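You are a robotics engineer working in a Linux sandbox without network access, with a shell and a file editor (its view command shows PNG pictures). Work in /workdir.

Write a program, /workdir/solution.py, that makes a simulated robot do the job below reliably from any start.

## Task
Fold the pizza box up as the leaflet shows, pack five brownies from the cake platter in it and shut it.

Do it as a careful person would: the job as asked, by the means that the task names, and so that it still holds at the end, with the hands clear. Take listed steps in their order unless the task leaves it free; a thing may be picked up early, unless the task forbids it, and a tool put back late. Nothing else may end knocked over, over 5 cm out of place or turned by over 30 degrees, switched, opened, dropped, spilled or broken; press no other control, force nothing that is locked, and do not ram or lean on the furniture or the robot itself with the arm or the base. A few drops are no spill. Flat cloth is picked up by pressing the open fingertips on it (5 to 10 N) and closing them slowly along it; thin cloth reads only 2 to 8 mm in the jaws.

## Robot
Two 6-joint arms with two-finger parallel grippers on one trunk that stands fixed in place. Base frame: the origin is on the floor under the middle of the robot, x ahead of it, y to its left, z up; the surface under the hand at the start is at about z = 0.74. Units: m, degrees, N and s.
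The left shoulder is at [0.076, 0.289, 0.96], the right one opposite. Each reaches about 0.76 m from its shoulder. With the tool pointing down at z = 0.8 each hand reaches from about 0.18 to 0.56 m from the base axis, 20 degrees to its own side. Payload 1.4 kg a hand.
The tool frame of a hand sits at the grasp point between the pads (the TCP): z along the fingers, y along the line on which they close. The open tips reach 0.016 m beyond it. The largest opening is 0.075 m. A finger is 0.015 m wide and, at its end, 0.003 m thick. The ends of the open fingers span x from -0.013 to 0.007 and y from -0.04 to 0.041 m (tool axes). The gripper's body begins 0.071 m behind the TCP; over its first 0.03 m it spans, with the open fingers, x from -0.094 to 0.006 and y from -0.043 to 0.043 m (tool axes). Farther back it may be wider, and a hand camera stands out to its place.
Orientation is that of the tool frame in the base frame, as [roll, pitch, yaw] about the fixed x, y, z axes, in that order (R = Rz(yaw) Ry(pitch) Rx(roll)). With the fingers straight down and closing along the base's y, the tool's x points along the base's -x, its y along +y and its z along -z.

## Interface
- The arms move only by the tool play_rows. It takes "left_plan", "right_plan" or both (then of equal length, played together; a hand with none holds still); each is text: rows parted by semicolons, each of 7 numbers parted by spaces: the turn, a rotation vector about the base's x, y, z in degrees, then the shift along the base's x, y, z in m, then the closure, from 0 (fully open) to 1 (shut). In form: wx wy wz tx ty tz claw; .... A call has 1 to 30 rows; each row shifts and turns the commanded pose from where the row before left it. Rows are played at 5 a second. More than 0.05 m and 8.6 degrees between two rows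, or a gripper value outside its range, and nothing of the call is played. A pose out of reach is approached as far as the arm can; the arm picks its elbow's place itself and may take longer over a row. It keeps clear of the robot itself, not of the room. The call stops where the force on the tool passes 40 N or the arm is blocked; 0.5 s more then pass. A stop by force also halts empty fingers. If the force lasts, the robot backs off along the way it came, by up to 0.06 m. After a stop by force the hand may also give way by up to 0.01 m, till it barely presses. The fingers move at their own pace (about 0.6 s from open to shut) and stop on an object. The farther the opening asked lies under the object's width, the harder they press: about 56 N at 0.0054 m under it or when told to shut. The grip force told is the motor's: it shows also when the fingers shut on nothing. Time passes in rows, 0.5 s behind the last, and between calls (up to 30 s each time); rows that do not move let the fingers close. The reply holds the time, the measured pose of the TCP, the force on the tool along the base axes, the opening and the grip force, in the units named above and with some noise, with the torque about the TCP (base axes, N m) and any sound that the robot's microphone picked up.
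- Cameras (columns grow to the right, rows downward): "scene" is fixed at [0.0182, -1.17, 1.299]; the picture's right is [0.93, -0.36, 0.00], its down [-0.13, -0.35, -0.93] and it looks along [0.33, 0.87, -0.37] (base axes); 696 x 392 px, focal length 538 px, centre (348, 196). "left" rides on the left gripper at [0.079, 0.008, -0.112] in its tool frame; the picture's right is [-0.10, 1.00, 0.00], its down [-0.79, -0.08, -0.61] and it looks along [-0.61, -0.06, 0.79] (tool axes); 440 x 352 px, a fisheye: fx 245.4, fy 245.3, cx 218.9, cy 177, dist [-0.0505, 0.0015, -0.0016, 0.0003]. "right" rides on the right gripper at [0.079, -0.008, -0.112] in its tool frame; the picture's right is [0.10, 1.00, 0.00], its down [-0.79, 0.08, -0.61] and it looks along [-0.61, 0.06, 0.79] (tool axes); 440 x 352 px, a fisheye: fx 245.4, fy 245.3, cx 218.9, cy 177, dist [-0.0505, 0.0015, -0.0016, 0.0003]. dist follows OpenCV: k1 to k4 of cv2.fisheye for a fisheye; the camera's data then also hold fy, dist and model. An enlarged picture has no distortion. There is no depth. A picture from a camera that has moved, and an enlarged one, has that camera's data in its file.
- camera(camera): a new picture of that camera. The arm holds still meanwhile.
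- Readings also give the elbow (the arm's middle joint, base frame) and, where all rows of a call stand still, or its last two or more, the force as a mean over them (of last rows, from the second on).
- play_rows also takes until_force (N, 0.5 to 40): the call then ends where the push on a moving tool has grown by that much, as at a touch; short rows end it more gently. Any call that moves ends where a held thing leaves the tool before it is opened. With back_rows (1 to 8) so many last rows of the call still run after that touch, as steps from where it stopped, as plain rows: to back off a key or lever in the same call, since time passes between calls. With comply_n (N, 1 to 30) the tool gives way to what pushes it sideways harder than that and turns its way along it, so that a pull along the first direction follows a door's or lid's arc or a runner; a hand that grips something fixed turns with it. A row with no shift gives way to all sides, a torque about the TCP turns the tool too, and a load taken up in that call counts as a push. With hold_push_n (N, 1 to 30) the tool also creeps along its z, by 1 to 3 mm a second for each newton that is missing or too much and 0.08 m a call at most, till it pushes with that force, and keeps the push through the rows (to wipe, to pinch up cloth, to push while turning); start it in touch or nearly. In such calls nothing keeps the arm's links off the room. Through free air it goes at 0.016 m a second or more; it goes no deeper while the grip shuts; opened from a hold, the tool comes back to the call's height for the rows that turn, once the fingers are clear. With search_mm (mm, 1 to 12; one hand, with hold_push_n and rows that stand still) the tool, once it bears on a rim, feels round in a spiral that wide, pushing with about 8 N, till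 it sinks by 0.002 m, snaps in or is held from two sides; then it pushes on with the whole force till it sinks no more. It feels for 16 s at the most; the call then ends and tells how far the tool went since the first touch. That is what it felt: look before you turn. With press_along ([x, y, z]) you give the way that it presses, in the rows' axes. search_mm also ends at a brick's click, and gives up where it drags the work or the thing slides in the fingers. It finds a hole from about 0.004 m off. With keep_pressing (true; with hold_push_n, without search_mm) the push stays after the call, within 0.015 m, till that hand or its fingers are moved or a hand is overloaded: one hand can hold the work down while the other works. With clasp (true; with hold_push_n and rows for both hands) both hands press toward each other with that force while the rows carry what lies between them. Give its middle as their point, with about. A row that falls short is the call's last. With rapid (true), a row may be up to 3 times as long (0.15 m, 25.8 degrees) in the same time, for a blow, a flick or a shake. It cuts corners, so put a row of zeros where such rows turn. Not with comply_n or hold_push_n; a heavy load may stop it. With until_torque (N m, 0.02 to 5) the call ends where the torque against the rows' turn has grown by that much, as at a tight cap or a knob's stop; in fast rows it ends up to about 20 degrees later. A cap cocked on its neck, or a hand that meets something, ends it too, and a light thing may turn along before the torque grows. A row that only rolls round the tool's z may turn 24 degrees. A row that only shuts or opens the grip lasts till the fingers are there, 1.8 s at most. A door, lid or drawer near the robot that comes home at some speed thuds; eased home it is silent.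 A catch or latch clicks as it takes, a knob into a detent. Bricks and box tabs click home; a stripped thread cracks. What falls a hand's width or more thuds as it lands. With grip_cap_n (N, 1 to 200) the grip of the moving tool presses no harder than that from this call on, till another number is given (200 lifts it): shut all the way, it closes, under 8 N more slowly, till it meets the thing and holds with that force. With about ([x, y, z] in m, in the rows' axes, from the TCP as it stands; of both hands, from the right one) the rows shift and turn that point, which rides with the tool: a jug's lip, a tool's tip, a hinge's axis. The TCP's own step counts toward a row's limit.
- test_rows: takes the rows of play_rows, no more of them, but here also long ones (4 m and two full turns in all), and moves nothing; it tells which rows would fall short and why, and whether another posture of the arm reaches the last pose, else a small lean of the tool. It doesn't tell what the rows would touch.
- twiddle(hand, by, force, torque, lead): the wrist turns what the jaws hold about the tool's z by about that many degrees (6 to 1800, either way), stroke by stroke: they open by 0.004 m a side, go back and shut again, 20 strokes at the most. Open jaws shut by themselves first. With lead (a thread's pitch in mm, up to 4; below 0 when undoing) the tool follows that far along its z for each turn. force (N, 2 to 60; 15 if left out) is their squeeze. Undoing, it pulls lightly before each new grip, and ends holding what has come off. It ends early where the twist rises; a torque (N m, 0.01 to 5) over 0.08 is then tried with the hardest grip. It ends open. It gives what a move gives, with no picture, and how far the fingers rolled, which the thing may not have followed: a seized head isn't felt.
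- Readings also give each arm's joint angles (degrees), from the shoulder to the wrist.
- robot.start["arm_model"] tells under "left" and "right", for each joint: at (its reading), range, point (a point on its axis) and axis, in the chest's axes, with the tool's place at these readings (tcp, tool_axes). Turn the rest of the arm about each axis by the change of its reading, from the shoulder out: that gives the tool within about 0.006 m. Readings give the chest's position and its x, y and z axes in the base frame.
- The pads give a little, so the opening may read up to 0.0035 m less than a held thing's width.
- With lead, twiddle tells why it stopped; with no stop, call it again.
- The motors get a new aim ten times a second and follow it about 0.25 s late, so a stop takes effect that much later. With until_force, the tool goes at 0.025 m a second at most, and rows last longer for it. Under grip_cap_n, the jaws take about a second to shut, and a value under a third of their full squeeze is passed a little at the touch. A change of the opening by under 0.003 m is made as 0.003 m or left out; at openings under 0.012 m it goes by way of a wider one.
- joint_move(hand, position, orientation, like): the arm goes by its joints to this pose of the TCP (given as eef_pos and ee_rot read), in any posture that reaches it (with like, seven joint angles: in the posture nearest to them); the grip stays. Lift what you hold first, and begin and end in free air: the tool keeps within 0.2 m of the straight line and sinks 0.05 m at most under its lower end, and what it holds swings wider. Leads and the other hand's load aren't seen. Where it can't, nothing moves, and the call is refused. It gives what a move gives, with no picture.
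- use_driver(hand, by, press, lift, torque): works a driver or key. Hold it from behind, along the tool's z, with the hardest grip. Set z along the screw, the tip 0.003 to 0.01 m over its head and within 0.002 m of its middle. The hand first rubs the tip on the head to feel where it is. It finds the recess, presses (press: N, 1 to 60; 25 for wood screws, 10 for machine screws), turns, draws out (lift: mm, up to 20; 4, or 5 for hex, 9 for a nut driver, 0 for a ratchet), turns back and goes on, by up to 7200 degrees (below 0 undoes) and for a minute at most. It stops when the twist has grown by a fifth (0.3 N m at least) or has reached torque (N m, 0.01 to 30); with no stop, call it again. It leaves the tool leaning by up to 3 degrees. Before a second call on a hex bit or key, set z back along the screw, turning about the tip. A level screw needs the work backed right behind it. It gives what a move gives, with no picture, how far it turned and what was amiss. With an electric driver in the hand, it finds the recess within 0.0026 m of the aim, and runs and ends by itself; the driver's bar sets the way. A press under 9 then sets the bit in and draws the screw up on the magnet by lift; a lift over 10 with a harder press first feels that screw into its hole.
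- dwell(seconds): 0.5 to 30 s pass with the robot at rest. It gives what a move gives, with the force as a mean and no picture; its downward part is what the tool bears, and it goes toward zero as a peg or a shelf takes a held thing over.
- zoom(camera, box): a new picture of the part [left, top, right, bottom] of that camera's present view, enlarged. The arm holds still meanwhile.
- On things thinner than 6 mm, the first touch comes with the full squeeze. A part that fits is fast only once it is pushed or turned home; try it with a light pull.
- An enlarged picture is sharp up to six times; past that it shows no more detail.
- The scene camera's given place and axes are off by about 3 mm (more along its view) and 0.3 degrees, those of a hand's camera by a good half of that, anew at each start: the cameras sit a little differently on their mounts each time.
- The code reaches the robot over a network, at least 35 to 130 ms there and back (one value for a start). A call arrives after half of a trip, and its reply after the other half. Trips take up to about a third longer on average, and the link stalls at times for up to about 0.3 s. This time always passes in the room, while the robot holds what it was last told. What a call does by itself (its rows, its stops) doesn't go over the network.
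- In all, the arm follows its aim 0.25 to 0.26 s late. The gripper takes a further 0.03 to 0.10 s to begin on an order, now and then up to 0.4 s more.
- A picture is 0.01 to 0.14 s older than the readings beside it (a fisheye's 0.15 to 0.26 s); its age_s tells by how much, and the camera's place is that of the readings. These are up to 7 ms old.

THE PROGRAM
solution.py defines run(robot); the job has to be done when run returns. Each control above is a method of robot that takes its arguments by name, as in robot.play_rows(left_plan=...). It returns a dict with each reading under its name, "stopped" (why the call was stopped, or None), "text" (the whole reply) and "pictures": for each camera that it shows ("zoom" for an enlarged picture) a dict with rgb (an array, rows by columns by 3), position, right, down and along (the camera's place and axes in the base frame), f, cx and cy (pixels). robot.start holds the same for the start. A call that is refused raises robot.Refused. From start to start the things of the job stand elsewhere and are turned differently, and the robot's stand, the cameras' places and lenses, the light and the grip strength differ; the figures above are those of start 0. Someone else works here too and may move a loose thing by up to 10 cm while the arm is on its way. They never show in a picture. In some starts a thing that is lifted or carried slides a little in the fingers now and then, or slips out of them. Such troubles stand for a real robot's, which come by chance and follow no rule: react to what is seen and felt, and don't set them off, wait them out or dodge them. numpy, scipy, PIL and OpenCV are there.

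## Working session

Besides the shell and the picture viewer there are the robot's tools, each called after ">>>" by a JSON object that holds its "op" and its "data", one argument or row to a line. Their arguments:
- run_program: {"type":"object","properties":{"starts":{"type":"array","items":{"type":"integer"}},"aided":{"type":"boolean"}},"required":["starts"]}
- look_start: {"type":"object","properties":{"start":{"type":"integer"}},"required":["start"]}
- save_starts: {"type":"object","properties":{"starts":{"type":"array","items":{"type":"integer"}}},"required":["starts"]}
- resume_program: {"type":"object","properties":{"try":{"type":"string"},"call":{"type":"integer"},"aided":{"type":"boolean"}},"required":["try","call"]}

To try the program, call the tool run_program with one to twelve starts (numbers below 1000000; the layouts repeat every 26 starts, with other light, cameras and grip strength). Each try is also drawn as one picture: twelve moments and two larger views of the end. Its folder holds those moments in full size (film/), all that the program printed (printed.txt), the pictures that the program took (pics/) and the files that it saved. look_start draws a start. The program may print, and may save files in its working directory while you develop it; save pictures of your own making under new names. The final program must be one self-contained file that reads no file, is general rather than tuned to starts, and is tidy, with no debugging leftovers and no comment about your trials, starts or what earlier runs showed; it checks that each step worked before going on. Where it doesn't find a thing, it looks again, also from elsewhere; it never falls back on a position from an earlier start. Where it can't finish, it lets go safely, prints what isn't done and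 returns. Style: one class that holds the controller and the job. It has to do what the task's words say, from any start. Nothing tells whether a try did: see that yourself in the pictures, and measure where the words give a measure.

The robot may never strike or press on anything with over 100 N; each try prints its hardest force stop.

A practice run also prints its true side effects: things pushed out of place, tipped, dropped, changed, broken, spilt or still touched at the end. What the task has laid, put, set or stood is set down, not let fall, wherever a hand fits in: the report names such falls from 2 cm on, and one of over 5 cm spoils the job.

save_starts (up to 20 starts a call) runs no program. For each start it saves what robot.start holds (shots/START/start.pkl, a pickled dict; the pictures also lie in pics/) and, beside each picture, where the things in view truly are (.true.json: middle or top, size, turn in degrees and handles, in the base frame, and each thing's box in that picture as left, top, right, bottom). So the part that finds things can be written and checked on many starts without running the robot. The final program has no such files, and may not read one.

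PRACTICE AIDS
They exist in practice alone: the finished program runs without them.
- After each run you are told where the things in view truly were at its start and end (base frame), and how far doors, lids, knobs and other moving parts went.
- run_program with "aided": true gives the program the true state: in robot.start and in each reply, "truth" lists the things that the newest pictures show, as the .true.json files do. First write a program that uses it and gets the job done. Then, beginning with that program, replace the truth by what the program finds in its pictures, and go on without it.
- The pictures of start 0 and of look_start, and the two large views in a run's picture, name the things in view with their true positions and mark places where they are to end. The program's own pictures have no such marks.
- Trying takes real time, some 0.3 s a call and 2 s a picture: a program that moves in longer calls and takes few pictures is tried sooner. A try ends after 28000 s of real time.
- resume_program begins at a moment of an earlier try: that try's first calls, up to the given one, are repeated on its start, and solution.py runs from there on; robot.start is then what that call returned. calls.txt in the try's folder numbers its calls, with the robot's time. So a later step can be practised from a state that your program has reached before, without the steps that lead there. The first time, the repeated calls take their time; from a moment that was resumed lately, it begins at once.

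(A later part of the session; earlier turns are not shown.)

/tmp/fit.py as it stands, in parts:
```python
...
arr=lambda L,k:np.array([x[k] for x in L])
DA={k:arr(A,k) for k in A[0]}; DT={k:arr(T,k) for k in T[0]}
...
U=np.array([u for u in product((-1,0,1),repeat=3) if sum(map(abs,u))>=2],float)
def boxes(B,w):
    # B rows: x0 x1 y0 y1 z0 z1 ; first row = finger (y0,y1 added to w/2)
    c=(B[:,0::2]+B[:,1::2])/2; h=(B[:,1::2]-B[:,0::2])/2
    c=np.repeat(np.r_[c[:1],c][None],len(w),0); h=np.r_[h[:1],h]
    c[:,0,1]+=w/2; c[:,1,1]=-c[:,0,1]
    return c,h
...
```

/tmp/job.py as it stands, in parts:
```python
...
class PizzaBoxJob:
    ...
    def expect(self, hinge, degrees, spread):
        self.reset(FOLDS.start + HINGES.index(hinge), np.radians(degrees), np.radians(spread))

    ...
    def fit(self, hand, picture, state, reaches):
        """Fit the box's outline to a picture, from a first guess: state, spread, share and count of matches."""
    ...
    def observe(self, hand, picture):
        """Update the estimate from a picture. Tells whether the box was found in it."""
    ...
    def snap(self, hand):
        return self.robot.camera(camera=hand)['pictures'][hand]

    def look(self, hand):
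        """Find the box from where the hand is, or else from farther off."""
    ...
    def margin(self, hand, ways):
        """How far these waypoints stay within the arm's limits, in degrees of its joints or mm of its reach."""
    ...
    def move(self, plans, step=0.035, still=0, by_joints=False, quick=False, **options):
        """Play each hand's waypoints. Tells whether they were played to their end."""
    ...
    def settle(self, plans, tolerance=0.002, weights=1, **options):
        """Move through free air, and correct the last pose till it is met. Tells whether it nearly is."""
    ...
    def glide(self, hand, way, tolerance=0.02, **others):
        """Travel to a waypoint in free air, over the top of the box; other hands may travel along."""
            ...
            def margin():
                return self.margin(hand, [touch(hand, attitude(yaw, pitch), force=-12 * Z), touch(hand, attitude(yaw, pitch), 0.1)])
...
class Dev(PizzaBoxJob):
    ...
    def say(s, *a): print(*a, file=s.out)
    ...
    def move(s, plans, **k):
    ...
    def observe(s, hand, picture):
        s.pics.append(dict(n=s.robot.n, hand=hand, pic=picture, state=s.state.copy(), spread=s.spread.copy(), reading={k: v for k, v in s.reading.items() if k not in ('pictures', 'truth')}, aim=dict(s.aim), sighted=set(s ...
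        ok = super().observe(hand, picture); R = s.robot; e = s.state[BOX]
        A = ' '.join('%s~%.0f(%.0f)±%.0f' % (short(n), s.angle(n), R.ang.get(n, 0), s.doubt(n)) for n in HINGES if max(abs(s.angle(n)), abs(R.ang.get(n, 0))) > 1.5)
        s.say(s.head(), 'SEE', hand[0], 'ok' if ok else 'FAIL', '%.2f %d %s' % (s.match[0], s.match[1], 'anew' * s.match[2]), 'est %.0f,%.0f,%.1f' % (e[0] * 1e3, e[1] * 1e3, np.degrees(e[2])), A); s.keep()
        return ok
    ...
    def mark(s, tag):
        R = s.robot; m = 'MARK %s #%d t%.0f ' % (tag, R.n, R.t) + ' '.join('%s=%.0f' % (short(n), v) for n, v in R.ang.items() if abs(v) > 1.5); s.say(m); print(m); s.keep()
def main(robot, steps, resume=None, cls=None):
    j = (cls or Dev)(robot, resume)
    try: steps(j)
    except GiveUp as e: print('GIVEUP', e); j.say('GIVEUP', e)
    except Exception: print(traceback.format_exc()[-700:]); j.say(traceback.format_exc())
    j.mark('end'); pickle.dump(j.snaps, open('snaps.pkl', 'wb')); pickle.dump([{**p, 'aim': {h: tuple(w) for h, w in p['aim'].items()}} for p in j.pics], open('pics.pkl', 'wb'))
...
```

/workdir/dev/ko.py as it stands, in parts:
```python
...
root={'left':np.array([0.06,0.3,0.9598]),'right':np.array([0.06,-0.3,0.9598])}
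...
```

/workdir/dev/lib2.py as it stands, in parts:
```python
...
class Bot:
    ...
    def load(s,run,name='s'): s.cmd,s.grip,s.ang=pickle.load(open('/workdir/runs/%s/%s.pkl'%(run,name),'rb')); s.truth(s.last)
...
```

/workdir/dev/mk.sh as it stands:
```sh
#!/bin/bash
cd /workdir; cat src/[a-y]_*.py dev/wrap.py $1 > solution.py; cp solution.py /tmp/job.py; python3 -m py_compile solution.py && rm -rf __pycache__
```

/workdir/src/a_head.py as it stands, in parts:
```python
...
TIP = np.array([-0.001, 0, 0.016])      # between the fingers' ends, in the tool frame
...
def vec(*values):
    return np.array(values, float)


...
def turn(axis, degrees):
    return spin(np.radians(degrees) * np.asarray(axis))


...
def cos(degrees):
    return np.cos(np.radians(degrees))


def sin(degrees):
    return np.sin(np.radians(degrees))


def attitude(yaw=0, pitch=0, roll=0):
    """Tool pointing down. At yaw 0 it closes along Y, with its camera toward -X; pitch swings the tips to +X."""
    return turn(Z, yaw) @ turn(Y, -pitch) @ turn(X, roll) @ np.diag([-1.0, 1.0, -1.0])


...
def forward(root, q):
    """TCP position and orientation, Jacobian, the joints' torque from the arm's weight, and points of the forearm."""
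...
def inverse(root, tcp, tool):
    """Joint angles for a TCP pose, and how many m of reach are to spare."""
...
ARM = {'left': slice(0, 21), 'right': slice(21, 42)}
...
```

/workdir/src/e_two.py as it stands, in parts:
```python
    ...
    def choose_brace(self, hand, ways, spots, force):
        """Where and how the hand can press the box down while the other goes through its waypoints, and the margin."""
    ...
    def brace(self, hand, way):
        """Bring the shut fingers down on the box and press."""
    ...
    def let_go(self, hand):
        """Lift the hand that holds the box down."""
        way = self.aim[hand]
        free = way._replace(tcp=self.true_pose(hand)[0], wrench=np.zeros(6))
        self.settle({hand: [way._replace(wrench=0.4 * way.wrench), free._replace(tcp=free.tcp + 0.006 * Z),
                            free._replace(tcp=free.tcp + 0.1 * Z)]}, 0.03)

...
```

View /tmp/a.png

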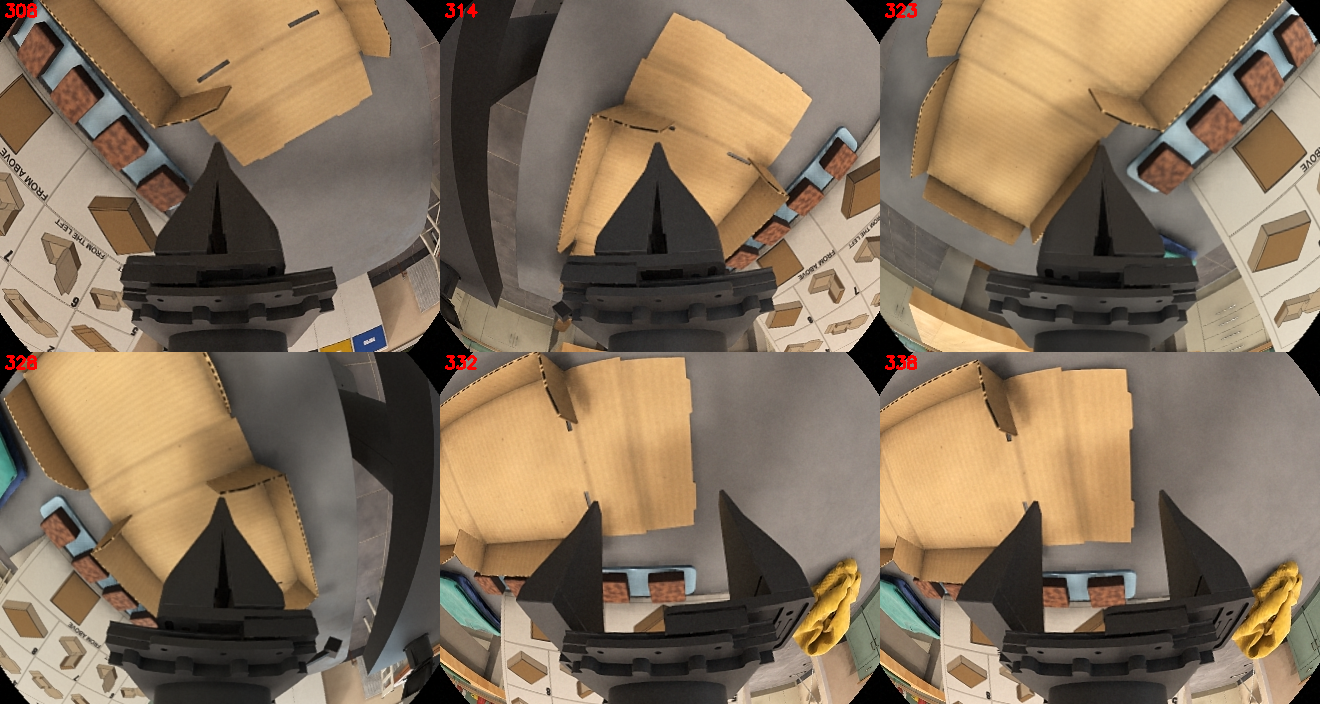

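```bash
cd /workdir
cat >> src/e_two.py <<'E'

    # ------------------------------------------------------------ the front wall

    def roll_way(self, y, z, lean, width, force=(0, 0), squeeze=0):
        """The inner finger's tip is at y, z across the front wall, and the hand leans outward."""
        tip = vec(-0.001, -width / 2, TIP[2])
        return self.way(vec(-0.006, y, z), turn(X, -lean) @ attitude(0, self.roll_pitch), width - squeeze, tip, vec(0, *force))

    roll_pitch = 0
E
cat > /tmp/e.py <<'E'
def chain(fw,phi,s,off=0.004):
    top=vec(0.1015,0.0015)+0.051*vec(cos(fw),sin(fw)); a=fw+phi/2; b=fw+phi
    return top+0.0068*vec(cos(a),sin(a))+s*vec(cos(b),sin(b))+off*vec(sin(b),-cos(b))
def steps(j):
    j.expect('wall top',15,2); j.expect('inner wall',6,2)
    for h in('far side','near side'): j.expect(h,66,3)
    j.look('left')
    W=j.roll_way
    under=[W(0.225,0.04,50,0),W(0.218,0.007,50,0)]
    lift=[W(0.201,0.008,50,0)]+[W(*chain(fw,phi,s),lean,0,(-f*sin(fw+phi*0.7),f*cos(fw+phi*0.7))) for fw,phi,s,lean,f in((2,21,0.04,50,0.5),(10,24,0.037,50,1),(20,28,0.034,48,1.2),(32,34,0.031,44,1.5),(44,40,0.029,38,1.8),(56,47,0.028,31,2),(68,55,0.027,23,2.3),(80,65,0.027,15,2.6))]
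    u=chain(80,65,0.027)
    wide=[W(*u,15,w,(-2,-1.5)) for w in(0.015,0.03,0.05,0.05)]
    over=[W(0.076,0.063,24,0.046,(-2.5,-3.5)),W(0.067,0.052,28,0.043,(-2.5,-4.5))]
    down=[W(0.068,0.039,20,0.038,(-2,-4.5)),W(0.073,0.028,10,0.031,(-1,-4))]
    shut=[W(0.083,0.022,4,0.02,(0,-2)),W(0.093,0.02,0,0.011,(0,0)),W(0.093,0.02,0,0.01,(0,0),0.01)]
    m,way=j.choose_brace('right',[lift[-1],wide[-1],over[-1],down[-1],shut[-1]],[(x,y) for y in(-0.02,-0.04,-0.06,-0.075) for x in(0,-0.03)],18)
    j.say('brace',m,way.tcp*1e3,'margin',j.margin('left',under+lift+wide+over+down+shut))
    j.glide('left',under[0],0.004); j.brace('right',way)
    j.settle({'left':under[1:]},0.002); j.move({'left':lift[:4]},step=0.012); j.move({'left':lift[4:]},step=0.012)
    for part in(wide,over,down,shut[:2]):
        j.move({'left':part},step=0.008,still=1); j.say(j.reading['text'][-200:] if 'lick' in j.reading['text'] else '')
    j.move({'left':shut[2:]},still=4,grip_cap_n=25); j.say(j.reading['text'][-300:]); j.mark('squeezed')
    j.move({'left':[W(0.075,0.02,0,0.045),W(0.075,0.1,0,0.045)]},grip_cap_n=200); j.let_go('right')
    for h in('front wall','wall top','inner wall','far side','near side','far front ear','near front ear'): j.expect(h,89,4)
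    j.observe('left',j.snap('left')); j.observe('right',j.snap('right'))
def run(robot): main(robot,steps,'033')
E
dev/mk.sh /tmp/e.py; python3 dev/fake.py 1 033 350 | tail -3; cut -c1-130 /tmp/dry/log.txt
```

```text
MARK squeezed #362 t598 IW=6 WT=15 fFE=77 nFE=75 nBE=78 fBE=78 FL=88 fW=81 fS=65 nS=65 nW=81
MARK end #366 t601 IW=6 WT=15 fFE=77 nFE=75 nBE=78 fBE=78 FL=88 fW=81 fS=65 nS=65 nW=81
cpu 0.22571074499999988
resumed at call 350 t 576.3 576.3
#351 t576 steps:1085  SEE l ok 1.00 0  est 386,-31,-1.1 WT~15(15)±2 IW~6(6)±2 FL~88(88)±0 fS~66(65)±3 fFE~78(77)±2 fBE~77(78)±2 fW
brace 14 [383.9 -70.6 759. ] margin 37.31549572256896
#352 t578 steps:1096  |l -5,225,38 w0.0 g0 F2,-1,-1 
#353 t581 brace:918  |r 0,-40,20 w0.0 g0 F0,0,0 
#354 t583 brace:920  |r -13,-58,-41 w0.0 g0 F0,0,0 
#355 t584 steps:1097  |l -5,218,7 w0.0 g0 F2,-1,-1 
#356 t586 steps:1097  |l -5,177,50 w0.0 g0 F2,-1,-1 
#357 t589 steps:1097  |l -4,78,76 w0.0 g0 F2,-1,-1 
#358 t591 steps:1099  |l -5,104,69 w50.0 g0 F2,-1,-1 

#359 t594 steps:1099  |l -9,86,31 w43.0 g0 F2,-1,-1 

#360 t595 steps:1099  |l -8,89,16 w31.0 g0 F2,-1,-1 

#361 t596 steps:1099  |l -5,98,20 w11.0 g0 F2,-1,-1 

#362 t598 steps:1100  |l -5,97,20 w0.0 g0 F2,-1,-1 

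MARK squeezed #362 t598 IW=6 WT=15 fFE=77 nFE=75 nBE=78 fBE=78 FL=88 fW=81 fS=65 nS=65 nW=81
#363 t600 steps:1101  |l -5,97,100 w45.0 g0 F2,-1,-1 
#364 t601 let_go:926  |r -13,-57,59 w0.0 g0 F0,0,0 
#365 t601 steps:1103  SEE l ok 1.00 0  est 386,-31,-1.1 FW~89(-0)±4 WT~89(15)±4 IW~89(6)±4 FL~88(88)±0 fS~89(65)±4 fFE~89(77)±4 fB
#366 t601 steps:1103  SEE r ok 1.00 0  est 386,-31,-1.1 FW~89(-0)±4 WT~89(15)±4 IW~89(6)±4 FL~88(88)±0 fS~89(65)±4 fFE~89(77)±4 fB
MARK end #366 t601 IW=6 WT=15 fFE=77 nFE=75 nBE=78 fBE=78 FL=88 fW=81 fS=65 nS=65 nW=81
```

>>> {"op": "resume_program", "data": {
  "try": "033_start1",
  "call": 350,
  "aided": true
}}

```text
start 1: the program ran to its end; ended at 606 s after 20 calls; force stops 0; side effects: bake box inner is still touched; picture: runs/034_start1/film.png
truly, at the start (base frame, m): pizza box middle [0.325, -0.022, 0.741], turned 175.0 degrees; brownie middle [0.565, 0.005, 0.757], turned -91.0 degrees; pizza box inside top [0.325, -0.024, 0.743], turned 175.0 degrees; brownie middle [0.564, 0.083, 0.757], turned -92.0 degrees; brownie middle [0.566, -0.072, 0.757], turned -88.0 degrees; brownie middle [0.566, 0.16, 0.757], turned -87.0 degrees; brownie middle [0.565, -0.15, 0.757], turned -87.0 degrees; pizza box inner wall middle [0.341, 0.162, 0.741], turned to 0.0 degrees (shut 90.0, open 0.0); pizza box wall top middle [0.338, 0.133, 0.741], turned to -0.0 degrees (shut 90.0, open 0.0); pizza box front wall middle [0.336, 0.105, 0.741], turned to -0.0 degrees (shut 90.0, open 0.0); pizza box left front ear middle [0.457, 0.094, 0.741], turned to -0.0 degrees (shut 90.0, open 0.0); pizza box right front ear middle [0.214, 0.115, 0.741], turned to -0.0 degrees (shut 90.0, open 0.0); pizza box back wall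 middle [0.314, -0.149, 0.741], turned to -0.0 degrees (shut 90.0, open 0.0); pizza box lid middle [0.304, -0.27, 0.741], turned to 0.0 degrees (shut 90.0, open 0.0); pizza box right back ear middle [0.193, -0.138, 0.741], turned to 0.0 degrees (shut 90.0, open 0.0); pizza box left back ear middle [0.436, -0.159, 0.741], turned to 0.0 degrees (shut 90.0, open 0.0)
truly, at the end (base frame, m): pizza box middle [0.403, -0.041, 0.742], turned 180.0 degrees; brownie middle [0.566, 0.005, 0.757], turned -92.0 degrees; pizza box inside top [0.403, -0.042, 0.743], turned 180.0 degrees; brownie middle [0.566, 0.083, 0.757], turned -93.0 degrees; brownie middle [0.567, -0.072, 0.757], turned -89.0 degrees; brownie middle [0.565, -0.15, 0.757], turned -88.0 degrees; pizza box inner wall middle [0.403, 0.056, 0.82], turned to 9.3 degrees (shut 90.0, open 0.0); pizza box wall top middle [0.403, 0.069, 0.795], turned to 28.4 degrees (shut 90.0, open 0.0); pizza box front wall middle [0.403, 0.065, 0.767], turned to 80.3 degrees (shut 90.0, open 0.0); pizza box right back ear middle [0.321, -0.145, 0.776], turned to 77.2 degrees (shut 90.0, open 0.0); pizza box right front ear middle [0.324, 0.061, 0.776], turned to 85.3 degrees (shut 90.0, open 0.0); pizza box back wall middle [0.402, -0.168, 0.742], turned to -0.0 degrees (shut 90.0, open 0.0); pizza box left back ear middle [0.482, -0.146, 0.776], turned to 76.9 degrees (shut 90.0, open 0.0); pizza box right side middle [0.296, -0.04, 0.765], turned to 67.0 degrees (shut 90.0, open 0.0); pizza box left front ear middle [0.482, 0.06, 0.776], turned to 85.4 degrees (shut 90.0, open 0.0); pizza box left side middle [0.509, -0.041, 0.765], turned to 67.7 degrees (shut 90.0, open 0.0)
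truly, parts that move: pizza box inner wall turns from 90 (shut) to 0 (open) degrees: 0 at the start, -0.1 to 21.1 on the way, 9.3 at the end; pizza box wall top turns from 90 (shut) to 0 (open) degrees: -0 at the start, -0 to 49.2 on the way, 28.4 at the end; pizza box front wall turns from 90 (shut) to 0 (open) degrees: -0 at the start, -0.1 to 104.1 on the way, 80.3 at the end; pizza box left front ear turns from 90 (shut) to 0 (open) degrees: -0 at the start, -0 to 150.6 on the way, 85.4 at the end; pizza box right front ear turns from 90 (shut) to 0 (open) degrees: -0 at the start, -1.2 to 146.2 on the way, 85.3 at the end; pizza box back wall turns from 90 (shut) to 0 (open) degrees: -0 at the start, -0.1 to -0 on the way, -0 at the end; pizza box lid turns from 90 (shut) to 0 (open) degrees: 0 at the start, 0 to 0 on the way, 0 at the end; pizza box right back ear turns from 90 (shut) to 0 (open) degrees: 0 at the start, -1.1 to 150.7 on the way, 77.2 at the end
MARK squeezed #364 t601 IW=16 WT=49 FW=103 fFE=142 nFE=143 nBE=77 fBE=77 FL=88 fW=81 fS=65 nS=69 nW=81
MARK end #370 t605 IW=9 WT=28 FW=80 fFE=85 nFE=85 nBE=77 fBE=77 FL=88 fW=81 fS=68 nS=67 nW=81
```

```bash
cd /workdir; cut -c1-260 runs/034_start1/log.txt
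```

```text
resumed at call 350 t 576.3 576.4
#351 t576 steps:1085 B403,-32,0.0 IW=6 WT=15 nFE=75 fFE=82 nS=65 fS=65 FL=88 SEE l ok 0.82 106  est 387,-32,-1.1 WT~14(15)±2 IW~5(6)±2 FL~88(88)±0 fS~67(65)±2 fFE~78(82)±2 fBE~78(78)±2 fW~80(81)±1 nS~66(65)±1 nFE~76(75)±9 nBE~81(78)±12 nW~80(81)±1
brace 14 [385.1 -71.5 759. ] margin 37.30404589242966
#352 t579 steps:1096  |l -7,227,40 w0.0 g38 F0,0,1 
#353 t582 brace:918 nBE=77 fBE=77 |r -1,-37,24 w0.0 g43 F2,0,0 
#354 t583 brace:920  |r 1,-40,2 w0.0 g43 F1,1,18 
#355 t584 steps:1097  |l -5,217,10 w0.0 g39 F0,1,1 
#356 t585 steps:1097  |l -7,218,5 w0.0 g38 F-0,0,1 
#357 t586 steps:1097  |l -7,217,6 w0.0 g38 F1,0,-1 
#358 t588 steps:1097 IW=13 WT=28 FW=11 |l -5,181,46 w0.0 g38 F1,2,-2 
#359 t592 steps:1097 IW=17 WT=34 FW=81 nFE=90 fFE=90 |l -3,81,84 w0.0 g38 F-1,2,2 
#360 t594 steps:1099 IW=14 WT=29 FW=89 nFE=99 fFE=99 |l -1,101,78 w49.7 g0 F1,0,3 

#361 t596 steps:1099 WT=39 IW=19 FW=100 nFE=126 fFE=125 nS=69 |l -3,77,56 w44.0 g0 F-1,1,5 

#362 t598 steps:1099 WT=44 IW=21 FW=103 nFE=140 fFE=141 nS=70 |l -3,73,56 w31.3 g1 F-3,3,13 

#363 t599 steps:1099 WT=48 IW=17 FW=104 nFE=146 fFE=146 nS=69 |l -1,76,56 w11.3 g1 F-1,0,11 

#364 t601 steps:1100 FW=103 nFE=143 fFE=142 |l -1,72,58 w0.0 g1 F-2,-0,12 
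angles: [32.2, 48.8, 0.0, 86.9, 40.0, 90.8, 31.2]
right_elbow: [0.2449, -0.1831, 1.134]
left joints allow a turn about the tool's z of: [20.0, -80.0]
chest position: [-0.0003, -0.0001, 0.9601]
chest axes: [[1.0, 0.0, 0.0004], [0.0, 1.0, 0.0], [-0.0004, 0.0, 1.0]]
stops so far: 2, the hardest at 40 N
MARK squeezed #364 t601 IW=16 WT=49 FW=103 fFE=142 nFE=143 nBE=77 fBE=77 FL=88 fW=81 fS=65 nS=69 nW=81
#365 t602 steps:1101 IW=9 WT=28 FW=85 nFE=90 nS=67 fS=68 |l -6,103,98 w44.8 g0 F-0,1,-1 
#366 t604 let_go:926 B403,-34,0.0 nFE=89 fFE=89 |r -2,-45,42 w0.0 g43 F-0,1,-1  right hand out of reach, approached as far as the arm can: row 4 (row 4: the arm would meet the other arm; short by 0.023 m and 0.0 degrees)
#367 t604 let_go:926 B403,-35,0.0 FW=83 nFE=88 fFE=88 |r -2,-46,42 w0.0 g44 F-0,-0,-0  right hand out of reach, approached as far as the arm can: row 1 (row 1: the arm would meet the other arm; short by 0.029 m and 1.0 degrees)
#368 t605 let_go:926 B403,-37,0.0 FW=82 nFE=87 fFE=86 |r -2,-46,42 w0.0 g43 F-1,0,0  right hand out of reach, approached as far as the arm can: row 1 (row 1: the arm would meet the other arm; short by 0.028 m and 0.0 degrees)
#369 t605 steps:1103  SEE l FAIL 0.53 36 anew est 387,-32,-1.1 FW~89(82)±4 WT~89(28)±4 IW~89(9)±4 FL~88(88)±0 fS~89(68)±4 fFE~89(86)±4 fBE~78(77)±2 fW~80(81)±1 nS~89(67)±4 nFE~89(87)±4 nBE~81(77)±12 nW~80(81)±1
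#370 t605 steps:1103 B403,-40,0.0 FW=80 nFE=85 fFE=85 SEE r FAIL 0.22 30 anew est 387,-32,-1.1 FW~89(80)±4 WT~89(28)±4 IW~89(9)±4 FL~88(88)±0 fS~89(68)±4 fFE~89(85)±4 fBE~78(77)±2 fW~80(81)±1 nS~89(67)±4 nFE~89(85)±4 nBE~81(77)±12 nW~80(81)±1
MARK end #370 t605 IW=9 WT=28 FW=80 fFE=85 nFE=85 nBE=77 fBE=77 FL=88 fW=81 fS=68 nS=67 nW=81
```

```bash
cd /workdir
for r in runs/02[1-4]_*; do echo $r; tail -22 $r/printed.txt | cut -c1-170; done | tail -90; tail -22 runs/023_*/solution.py | cut -c1-220
```

```text
runs/021_start20
hold t55 {'left side': 15} B [371.  52.] 2.0  F [ 0.  0. 25.] w0.0 [  0. -78.   2.]
push45 t58 {'left side': 39} B [371.  52.] 2.0  F [9. 1. 1.] w75.0 [134.  58.  22.]
  free t60 {'left side': 20} B [371.  52.] 2.0  F [-1.  1.  0.] w75.0 [149.  59.   1.]
push60 t63 {'left side': 57} B [370.  52.] 2.0  F [ 7.  0. -2.] w75.0 [124.  58.  26.]
  free t64 {'left side': 26} B [370.  52.] 2.0  F [-0. -0.  0.] w75.0 [150.  59.   7.]
push60 t73 {'left side': 60} B [369.  52.] 2.0  F [ 6.  1. -0.] w75.0 [120.  60.  26.]
  free t75 {'left side': 33} B [369.  52.] 2.0  F [-3.  0. -0.] w75.0 [149.  58.  11.]
push90 t78 {'left side': 88} B [369.  52.] 2.0  F [ 6.  0. -0.] w75.0 [97. 59. 29.]
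  free t79 {'left side': 46} B [369.  52.] 2.0  F [-2.  1.  0.] w75.0 [135.  60.  31.]
push110 t83 {'left side': 92} B [369.  52.] 2.0  F [6. 0. 1.] w75.0 [93. 59. 32.]
  free t84 {'left side': 50} B [369.  52.] 2.0  F [-2.  1.  0.] w75.0 [132.  61.  31.]
push110 t94 {'left side': 93} B [368.  52.] 3.0  F [ 6. -0.  0.] w75.0 [94. 59. 28.]
  free t95 {'left side': 54} B [368.  52.] 3.0  F [-2.  0.  1.] w75.0 [130.  61.  32.]
push125 t98 {'left side': 101} B [367.  52.] 3.0  F [ 7.  1. -0.] w75.0 [89. 62. 30.]
  free t100 {'left side': 60} B [367.  52.] 3.0  F [-0.  1.  0.] w75.0 [125.  62.  34.]
dwell t109 {'left side': 59} B [367.  52.] 3.0  F [0. 1. 0.] w75.0 [126.  62.  34.]
runs/022_start20
  free t109 {'left side': 56} B [367.  52.] 3.0  F [-2.  1.  0.] w75.0 [149.  61.  26.]
push115 t112 {'left side': 100} B [360.  51.] 6.0  F [7. 0. 1.] w75.0 [90. 65. 24.]
  free t114 {'left side': 56} B [360.  51.] 6.0  F [-2.  0.  1.] w75.0 [146.  64.  26.]
push130 t117 {'left side': 113} B [354.  50.] 8.0  F [7. 1. 3.] w75.0 [83. 65. 23.]
  free t119 {'left side': 60} B [354.  50.] 8.0  F [-3.  0.  0.] w75.0 [150.  62.  25.]
push130 t123 {'left side': 125} B [350.  49.] 10.0  F [7. 1. 4.] w75.0 [79. 64. 21.]
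  free t124 {'left side': 65} B [350.  49.] 10.0  F [-2.  1.  0.] w75.0 [148.  63.  26.]
push130 t136 {'left side': 135} B [348.  48.] 11.0  F [6. 2. 3.] w75.0 [73. 66. 22.]
  free t138 {'left side': 109} B [348.  48.] 11.0  F [-2.  1.  1.] w75.0 [148.  62.  26.]
push145 t141 {'left side': 138} B [348.  48.] 11.0  F [5. 3. 7.] w75.0 [69. 68. 23.]
  free t143 {'left side': 109} B [348.  48.] 11.0  F [-2.  1.  0.] w75.0 [150.  63.  26.]
push160 t147 {'left side': 138} B [347.  48.] 11.0  F [ 4.  2. 10.] w75.0 [73. 65. 20.]
  free t149 {'left side': 110} B [347.  48.] 11.0  F [-2.  0.  0.] w75.0 [149.  63.  26.]
push160 t162 {'left side': 138} B [347.  48.] 11.0  F [ 4.  3. 10.] w75.0 [72. 65. 19.]
  free t164 {'left side': 111} B [347.  48.] 11.0  F [-2. -0.  0.] w75.0 [150.  64.  26.]
dwell t174 {'left side': 111} B [347.  48.] 11.0  F [-2.  0.  1.] w75.0 [151.  64.  27.]
runs/023_start20
holder off t176 {'left side': 82} B [346.  48.] 11.0  F [-1.  1.  0.] w75.0 
hold t180 {'left side': 82} B [346.  48.] 11.0  F [-2. -1. 31.] w0.0 
push155 t185 {'left side': 140} B [346.  48.] 11.0  F [4. 1. 9.] w0.0 [65. 66. 26.]
  free t188 {'left side': 82} B [346.  48.] 11.0  F [-1. -1. -0.] w0.0 [143.  63.  28.]
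push180 t192 {'left side': 149} B [346.  48.] 11.0  F [ 1.  1. 21.] w0.0 [63. 67. 18.]
  free t195 {'left side': 86} B [346.  48.] 11.0  F [-2.  1.  1.] w0.0 [144.  61.  28.]
push180 t199 {'left side': 161} B [346.  48.] 11.0  F [-0.  1. 19.] w0.0 [55. 67. 12.]
  free t202 {'left side': 78} B [352.  47.] 9.0  F [-8. -1.  4.] w0.0 [101.  69.  28.]
push180 t217 {'left side': 78} B [352.  47.] 9.0  F [ 2. -0. 15.] w0.0 [44. 71. -2.]
  free t220 {'left side': 74} B [357.  48.] 8.0  F [-8. -1.  3.] w0.0 [105.  66.  29.]
dwell t230 {'left side': 73} B [358.  48.] 8.0  F [-6. -0.  2.] w0.0 [105.  66.  29.]
runs/024_start20
  free t109 {'left side': 56} B [367.  52.] 3.0  F [-2.  1.  0.] w75.0 [151.  34.  32.]
hold 0: 99.4 99.4 F7.4 rest 56.0 0.367
hold 0: 98.9 98.9 F8.7 rest 56.2 0.366
hold 0: 98.4 98.4 F6.1 rest 56.3 0.366
hold 4: 98.0 98.0 F7.1 rest 56.3 0.366
hold 8: 97.5 97.5 F6.6 rest 56.3 0.365
hold 16: 96.8 96.8 F5.3 rest 56.3 0.364
hold 30: 96.3 96.3 F5.2 rest 56.3 0.362
hold 30: 95.6 95.6 F6.0 rest 56.3 0.36
hold 0: 94.6 94.6 F7.0 rest 56.3 0.36
56.3
    def st(s,tag,names=None): s.b.st(tag+' sh%.2f g%.0f'%(s.share(),s.b.last[s.h+'_gripper_force']),s.h,names,tip(s.s,s.b.w(s.h)))
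def run(robot):
    b=Bot(robot); b.load('022_start20'); h='left'; N=['left side']; ang=lambda:b.ang['left side']
    RH=ori(20,0,25); H=lambda x,z,F=0,R=RH: b.W('right',[x,-0.07,z],R,w=0,F=(0,0,-F))
    b.go(right=[H(0,0.005),H(-0.03,0.03),H(-0.04,0.07)]); b.st('holder off',h,N)
    R2=ori(65,30)
    b.go(right=[H(-0.01,0.07,R=R2),H(-0.01,0.02,R=R2)]); b.go(right=[H(-0.01,0.003,R=R2),H(-0.01,0.003,28,R2)],step=0.02); b.st('hold','right',N)
    R=ori(-90,20); t=tip(1,0.075)
    b.mv(h,[b.W(h,[0.155,0.06,0.09],R,t,0.075),b.W(h,[0.15,0.06,0.08],R,tip(1,0),0),b.W(h,[0.15,0.06,0.03],R,tip(1,0),0)])
    t=tip(1,0)
    def P(x,z,F=(0,0,0),rho=0): return b.W(h,[0.0964+x,0.06,z],rv([0,rho,0])@R,t,0,F=F)
    def arc(th,r=0.038):
        c,s=cs(th); return P(r*c+0.005*s,0.0015+r*s-0.002*c,(-5*s,0,5*c),np.clip((th-60)/3,0,20))
    def free(g):
        b.mv(h,[arc(x,0.045) for x in np.arange(g,70,-20)]+[P(0.06,0.03)],step=0.025); b.st('  free',h,N,t)
    for goal,wait in ((155,0),(180,0),(180,0),(180,10)):
        b.mv(h,[P(0.03,0.03)]+[arc(x) for x in np.linspace(80,goal,1+int((goal-80)/10))],step=0.015)
        if goal==180: b.mv(h,[P(-0.038,0.006,(0,0,-15),20)])
        if wait: b.wait(wait)
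        b.st('push%d'%goal,h,N,t); free(goal)
    b.wait(10); b.st('dwell',h,N,t)
    b.state('s'); b.save()
```

```bash
cd /workdir; cat > /tmp/fit3.py <<'E'
s=open('/tmp/fit.py').read(); exec(s[:s.index('def boxes')])
import copy
W0=arr(A,'w'); OW0=arr(A,'ow'); D0=copy.deepcopy(DA)
S1=pickle.load(open('/workdir/runs/033_start1/snaps.pkl','rb')); st=pickle.loads(S1[max(S1)])['state']
def tr(h,p,R):
    e=st[J.ARM[h]]; q=J.inverse(root[h],p,R)[0]; w=J.forward(root[h],q)[3]; return J.forward(root[h]+e[12:15],q+e[:6]+e[6:12]*w)[:2]
def balls(P,p,R,w,L,r):
    c=[]
    for s in(-1,1):
        loc=np.stack([np.broadcast_to(P[:,0],(len(p),len(P))),s*(P[:,1]+K*w[:,None]/2),np.broadcast_to(P[:,2],(len(p),len(P)))],-1)
        c.append(p[:,None]+loc@R.transpose(0,2,1))
    c+=[L[:,0:1]+np.array([.4,.6,.8,1])[None,:,None]*(L[:,1:2]-L[:,0:1]),L[:,2:3]]
    return np.concatenate(c,1),np.r_[P[:,3],P[:,3],[r[0]]*3,r[1],r[2]]
def smin(d,s):
    m=d.min(1); return m if s==0 else m-s*np.log(np.exp(-(d-m[:,None])/s).sum(1))
def res(v,s=0):
    P=v[:-3].reshape(-1,4)
    c,r=balls(P,DA['p'],DA['R'],DA['w'],DA['L'],v[-3:]); o,_=balls(P,DA['op'],DA['oR'],DA['ow'],DA['oL'],v[-3:])
    d=np.sqrt(np.maximum((c**2).sum(-1)[:,:,None]+(o**2).sum(-1)[:,None]-2*c@o.transpose(0,2,1),1e-9))-r[:,None]-r[None]
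    return 1e3*smin(d.reshape(len(d),-1),s)
P0=np.array([[0,0.003,0.005,0.012],[-0.005,0.005,-0.03,0.02],[-0.075,0.005,-0.07,0.02],[-0.04,0.005,-0.06,0.025],[-0.005,0.005,-0.075,0.02],[-0.07,0.02,-0.095,0.03],[-0.02,0.02,-0.095,0.03],[-0.044,0,-0.13,0.04],[0.01,0,-0.125,0.015],[0.045,0,-0.125,0.015],[0.08,0,-0.12,0.025]])
K=np.array([1,1,1,1,1,0,0,0,0,0,0])
for name in('open/real','row/real','open/open','true'):
    DA.update(copy.deepcopy(D0))
    if name=='row/real': DA['w']=W0
    if name=='open/open': DA['ow'][:]=0.075
    if name=='true':
        for i in range(len(A)):
            DA['p'][i],DA['R'][i]=tr('left',DA['p'][i],DA['R'][i]); DA['op'][i],DA['oR'][i]=tr('right',DA['op'][i],DA['oR'][i])
    v0=np.r_[P0.ravel(),0.04,0.045,0.04]; v=v0
    for s in(0.002,0):
        v=least_squares(lambda v:np.r_[res(v,s),(v-v0)*500],v,loss='linear',max_nfev=15,x_scale=0.01).x
    r=res(v); print(name,np.percentile(r,[0,2,10,50,90,98,100]).round(1))
    if name=='open/real':
        key=np.round(DA['op'],2); 
        for k in np.unique(key,axis=0): m=(key==k).all(1); print('  ',k,m.sum(),r[m].mean().round(1),r[m].std().round(1))
        np.set_printoptions(precision=3,suppress=True); print(v[:-3].reshape(-1,4),v[-3:])
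E
time python3 /tmp/fit3.py
```

```text
open/real [-16.9 -14.3  -9.2   0.    7.9  13.6  29.2]
   [0.3 0.1 0.8] 81 -0.6 6.7
   [0.3 0.  0.8] 166 -1.3 7.1
   [ 0.4 -0.   0.8] 87 0.3 6.1
   [0.4 0.  0.8] 87 1.3 7.9
   [0.4 0.  0.8] 80 -0.6 5.3
   [ 0.4 -0.   0.8] 88 1.6 6.0
[[-0.018  0.016  0.003  0.012]
 [ 0.001  0.03  -0.046  0.008]
 [-0.104  0.026 -0.068  0.014]
 [-0.051  0.047 -0.088  0.008]
 [ 0.014  0.021 -0.096  0.008]
 [-0.099  0.05  -0.141  0.012]
 [-0.025  0.069 -0.127  0.012]
 [-0.064 -0.008 -0.183  0.032]
 [ 0.005 -0.011 -0.136  0.001]
 [ 0.037  0.021 -0.153  0.005]
 [ 0.123 -0.008 -0.135  0.012]] [0.013 0.049 0.015]
row/real [-22.5 -14.3  -9.3  -0.4   8.7  15.3  26.7]
open/open [-24.9 -12.6  -7.6  -0.2   7.1  13.1  32.6]
true [-35.2 -17.3  -9.4  -0.7  10.1  19.2  32.8]
real	0m39.371s
user	0m49.037s
sys	0m0.144s
```

```bash
cd /workdir; cat > /tmp/fit5.py <<'E'
s=open('/tmp/fit.py').read(); exec(s[:s.index('def boxes')])
def balls(P,p,R,L,r):
    loc=np.r_[P[:,:3],P[:,:3]*[1,-1,1]]
    return np.concatenate([p[:,None]+loc@R.transpose(0,2,1),L[:,0:1]+np.array([.4,.6,.8,1])[None,:,None]*(L[:,1:2]-L[:,0:1])],1),np.r_[P[:,3],P[:,3],[r]*4]
def smin(d,s):
    m=d.min(1); return m if s==0 else m-s*np.log(np.exp(-(d-m[:,None])/s).sum(1))
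def res(v,s=0):
    P=v[:-4].reshape(-1,4); fr,lo,hi=v[-3:]
    c,r=balls(P,DA['p'],DA['R'],DA['L'],v[-4]); o,_=balls(P,DA['op'],DA['oR'],DA['oL'],v[-4])
    d=np.sqrt(np.maximum((c**2).sum(-1)[:,:,None]+(o**2).sum(-1)[:,None]-2*c@o.transpose(0,2,1),1e-9))-r[:,None]-r[None]
    ra=1e3*smin(d.reshape(len(d),-1),s)
    c,r=balls(P,DT['p'],DT['R'],DT['L'],v[-4]); dx=c[...,0]-fr; dz=np.maximum(lo-c[...,2],c[...,2]-hi)
    return ra,1e3*smin(np.hypot(np.maximum(dx,0),np.maximum(dz,0))+np.minimum(np.maximum(dx,dz),0)-r,s)
P0=np.array([[-0.003,0.04,0.005,0.018],[-0.01,0.043,-0.03,0.02],[-0.085,0.048,-0.068,0.02],[-0.045,0.048,-0.06,0.022],[-0.005,0.048,-0.075,0.02],[-0.08,0.035,-0.105,0.025],[-0.02,0.035,-0.11,0.025],[-0.05,0,-0.175,0.05],[0.01,0,-0.135,0.02],[0.055,0,-0.135,0.02],[0.1,0,-0.13,0.03]])
v0=np.r_[P0.ravel(),0.045,0.15,0.815,0.86]; v=v0
for s in(0.003,0.001,0):
    def f(v): a,t=res(v,s); return np.r_[a,t*1.3,(v-v0)*500]
    v=least_squares(f,v,max_nfev=25,x_scale=0.01).x
    print([np.percentile(r,[0,2,10,50,90,98,100]).round(1) for r in res(v)])
np.set_printoptions(precision=3,suppress=True); print(v[:-4].reshape(-1,4),v[-4:])
E
time python3 /tmp/fit5.py
```

```text
[array([-21.5, -13.1,  -7.8,   0.9,   9.6,  16. ,  27.2]), array([-16.6, -10.9,  -7.3,   0.3,   7. ,  14.9,  34.4])]
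[array([-21.1, -13.9,  -8.4,   0.2,   8.5,  14.8,  25.2]), array([-18.2, -11. ,  -7.3,  -0. ,   5.9,  14.2,  34.9])]
[array([-20.9, -13.9,  -8.5,   0.1,   8.3,  14.9,  25.1]), array([-18. , -11.2,  -7.3,  -0. ,   6.5,  14.3,  34.7])]
[[ 0.029  0.047 -0.022  0.01 ]
 [-0.011  0.075 -0.027  0.01 ]
 [-0.101  0.073 -0.053  0.013]
 [-0.057  0.059 -0.068  0.009]
 [ 0.012  0.074 -0.065  0.011]
 [-0.108  0.032 -0.125  0.013]
 [-0.017  0.057 -0.122  0.009]
 [-0.07   0.031 -0.21   0.029]
 [ 0.001 -0.028 -0.11   0.003]
 [ 0.05   0.029 -0.124  0.01 ]
 [ 0.11   0.015 -0.125  0.014]] [0.031 0.142 0.794 0.857]
real	0m29.246s
user	0m35.942s
sys	0m0.115s
```

```bash
cd /workdir; cat > /tmp/fit6.py <<'E'
s=open('/tmp/fit.py').read(); exec(s[:s.index('def boxes')])
def smin(d,s):
    m=d.min(1); return m if s==0 else m-s*np.log(np.exp(-(d-m[:,None])/s).sum(1))
def res(v,s=0):
    P=v[:-4].reshape(-1,3); fr,lo,hi,m=v[-4:]
    c=DT['p'][:,None]+np.r_[P,P*[1,-1,1]]@DT['R'].transpose(0,2,1); dx=c[...,0]-fr; dz=np.maximum(lo-c[...,2],c[...,2]-hi)
    return 1e3*smin(np.hypot(np.maximum(dx,0),np.maximum(dz,0))+np.minimum(np.maximum(dx,dz),0)-m,s)
P0=np.array([[0,0.04,0.01],[0.005,0.055,-0.04],[-0.04,0.055,-0.04],[-0.094,0.058,-0.07],[0.005,0.06,-0.075],[-0.09,0.043,-0.11],[0.005,0.045,-0.11],[0.05,0.01,-0.125],[0.1,0.02,-0.11],[0.1,0.02,-0.14],[-0.07,0.035,-0.18]])
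v0=np.r_[P0.ravel(),0.152,0.81,0.865,0.015]; v=v0; ok=DT['p'][:,1]<0.22
for s in(0.003,0.001,0):
    v=least_squares(lambda v:np.r_[res(v,s)[ok],(v-v0)*300],v,loss='soft_l1',f_scale=3,max_nfev=60,x_scale=0.01).x
r=res(v); print(np.percentile(r[ok],[0,2,10,50,90,98,100]).round(1),np.percentile(r[~ok],[0,2,10,50,90,98,100]).round(1))
np.set_printoptions(precision=3,suppress=True); print(v[:-4].reshape(-1,3).tolist().__repr__()[:0],v[:-4].reshape(-1,3),v[-4:])
E
time python3 /tmp/fit6.py
```

```text
[-9.3 -5.3 -3.2 -0.1  3.2  9.7 15.4] [-13.4  -5.4  -2.8   1.4   7.9  35.7  43.1]
 [[ 0.004  0.04   0.012]
 [ 0.004  0.05  -0.03 ]
 [-0.035  0.054 -0.029]
 [-0.093  0.06  -0.063]
 [ 0.004  0.061 -0.058]
 [-0.092  0.023 -0.095]
 [ 0.004  0.035 -0.104]
 [ 0.042  0.003 -0.135]
 [ 0.095 -0.    -0.121]
 [ 0.099  0.003 -0.127]
 [-0.052  0.036 -0.203]] [0.144 0.804 0.855 0.024]
real	0m3.184s
user	0m3.075s
sys	0m0.152s
```

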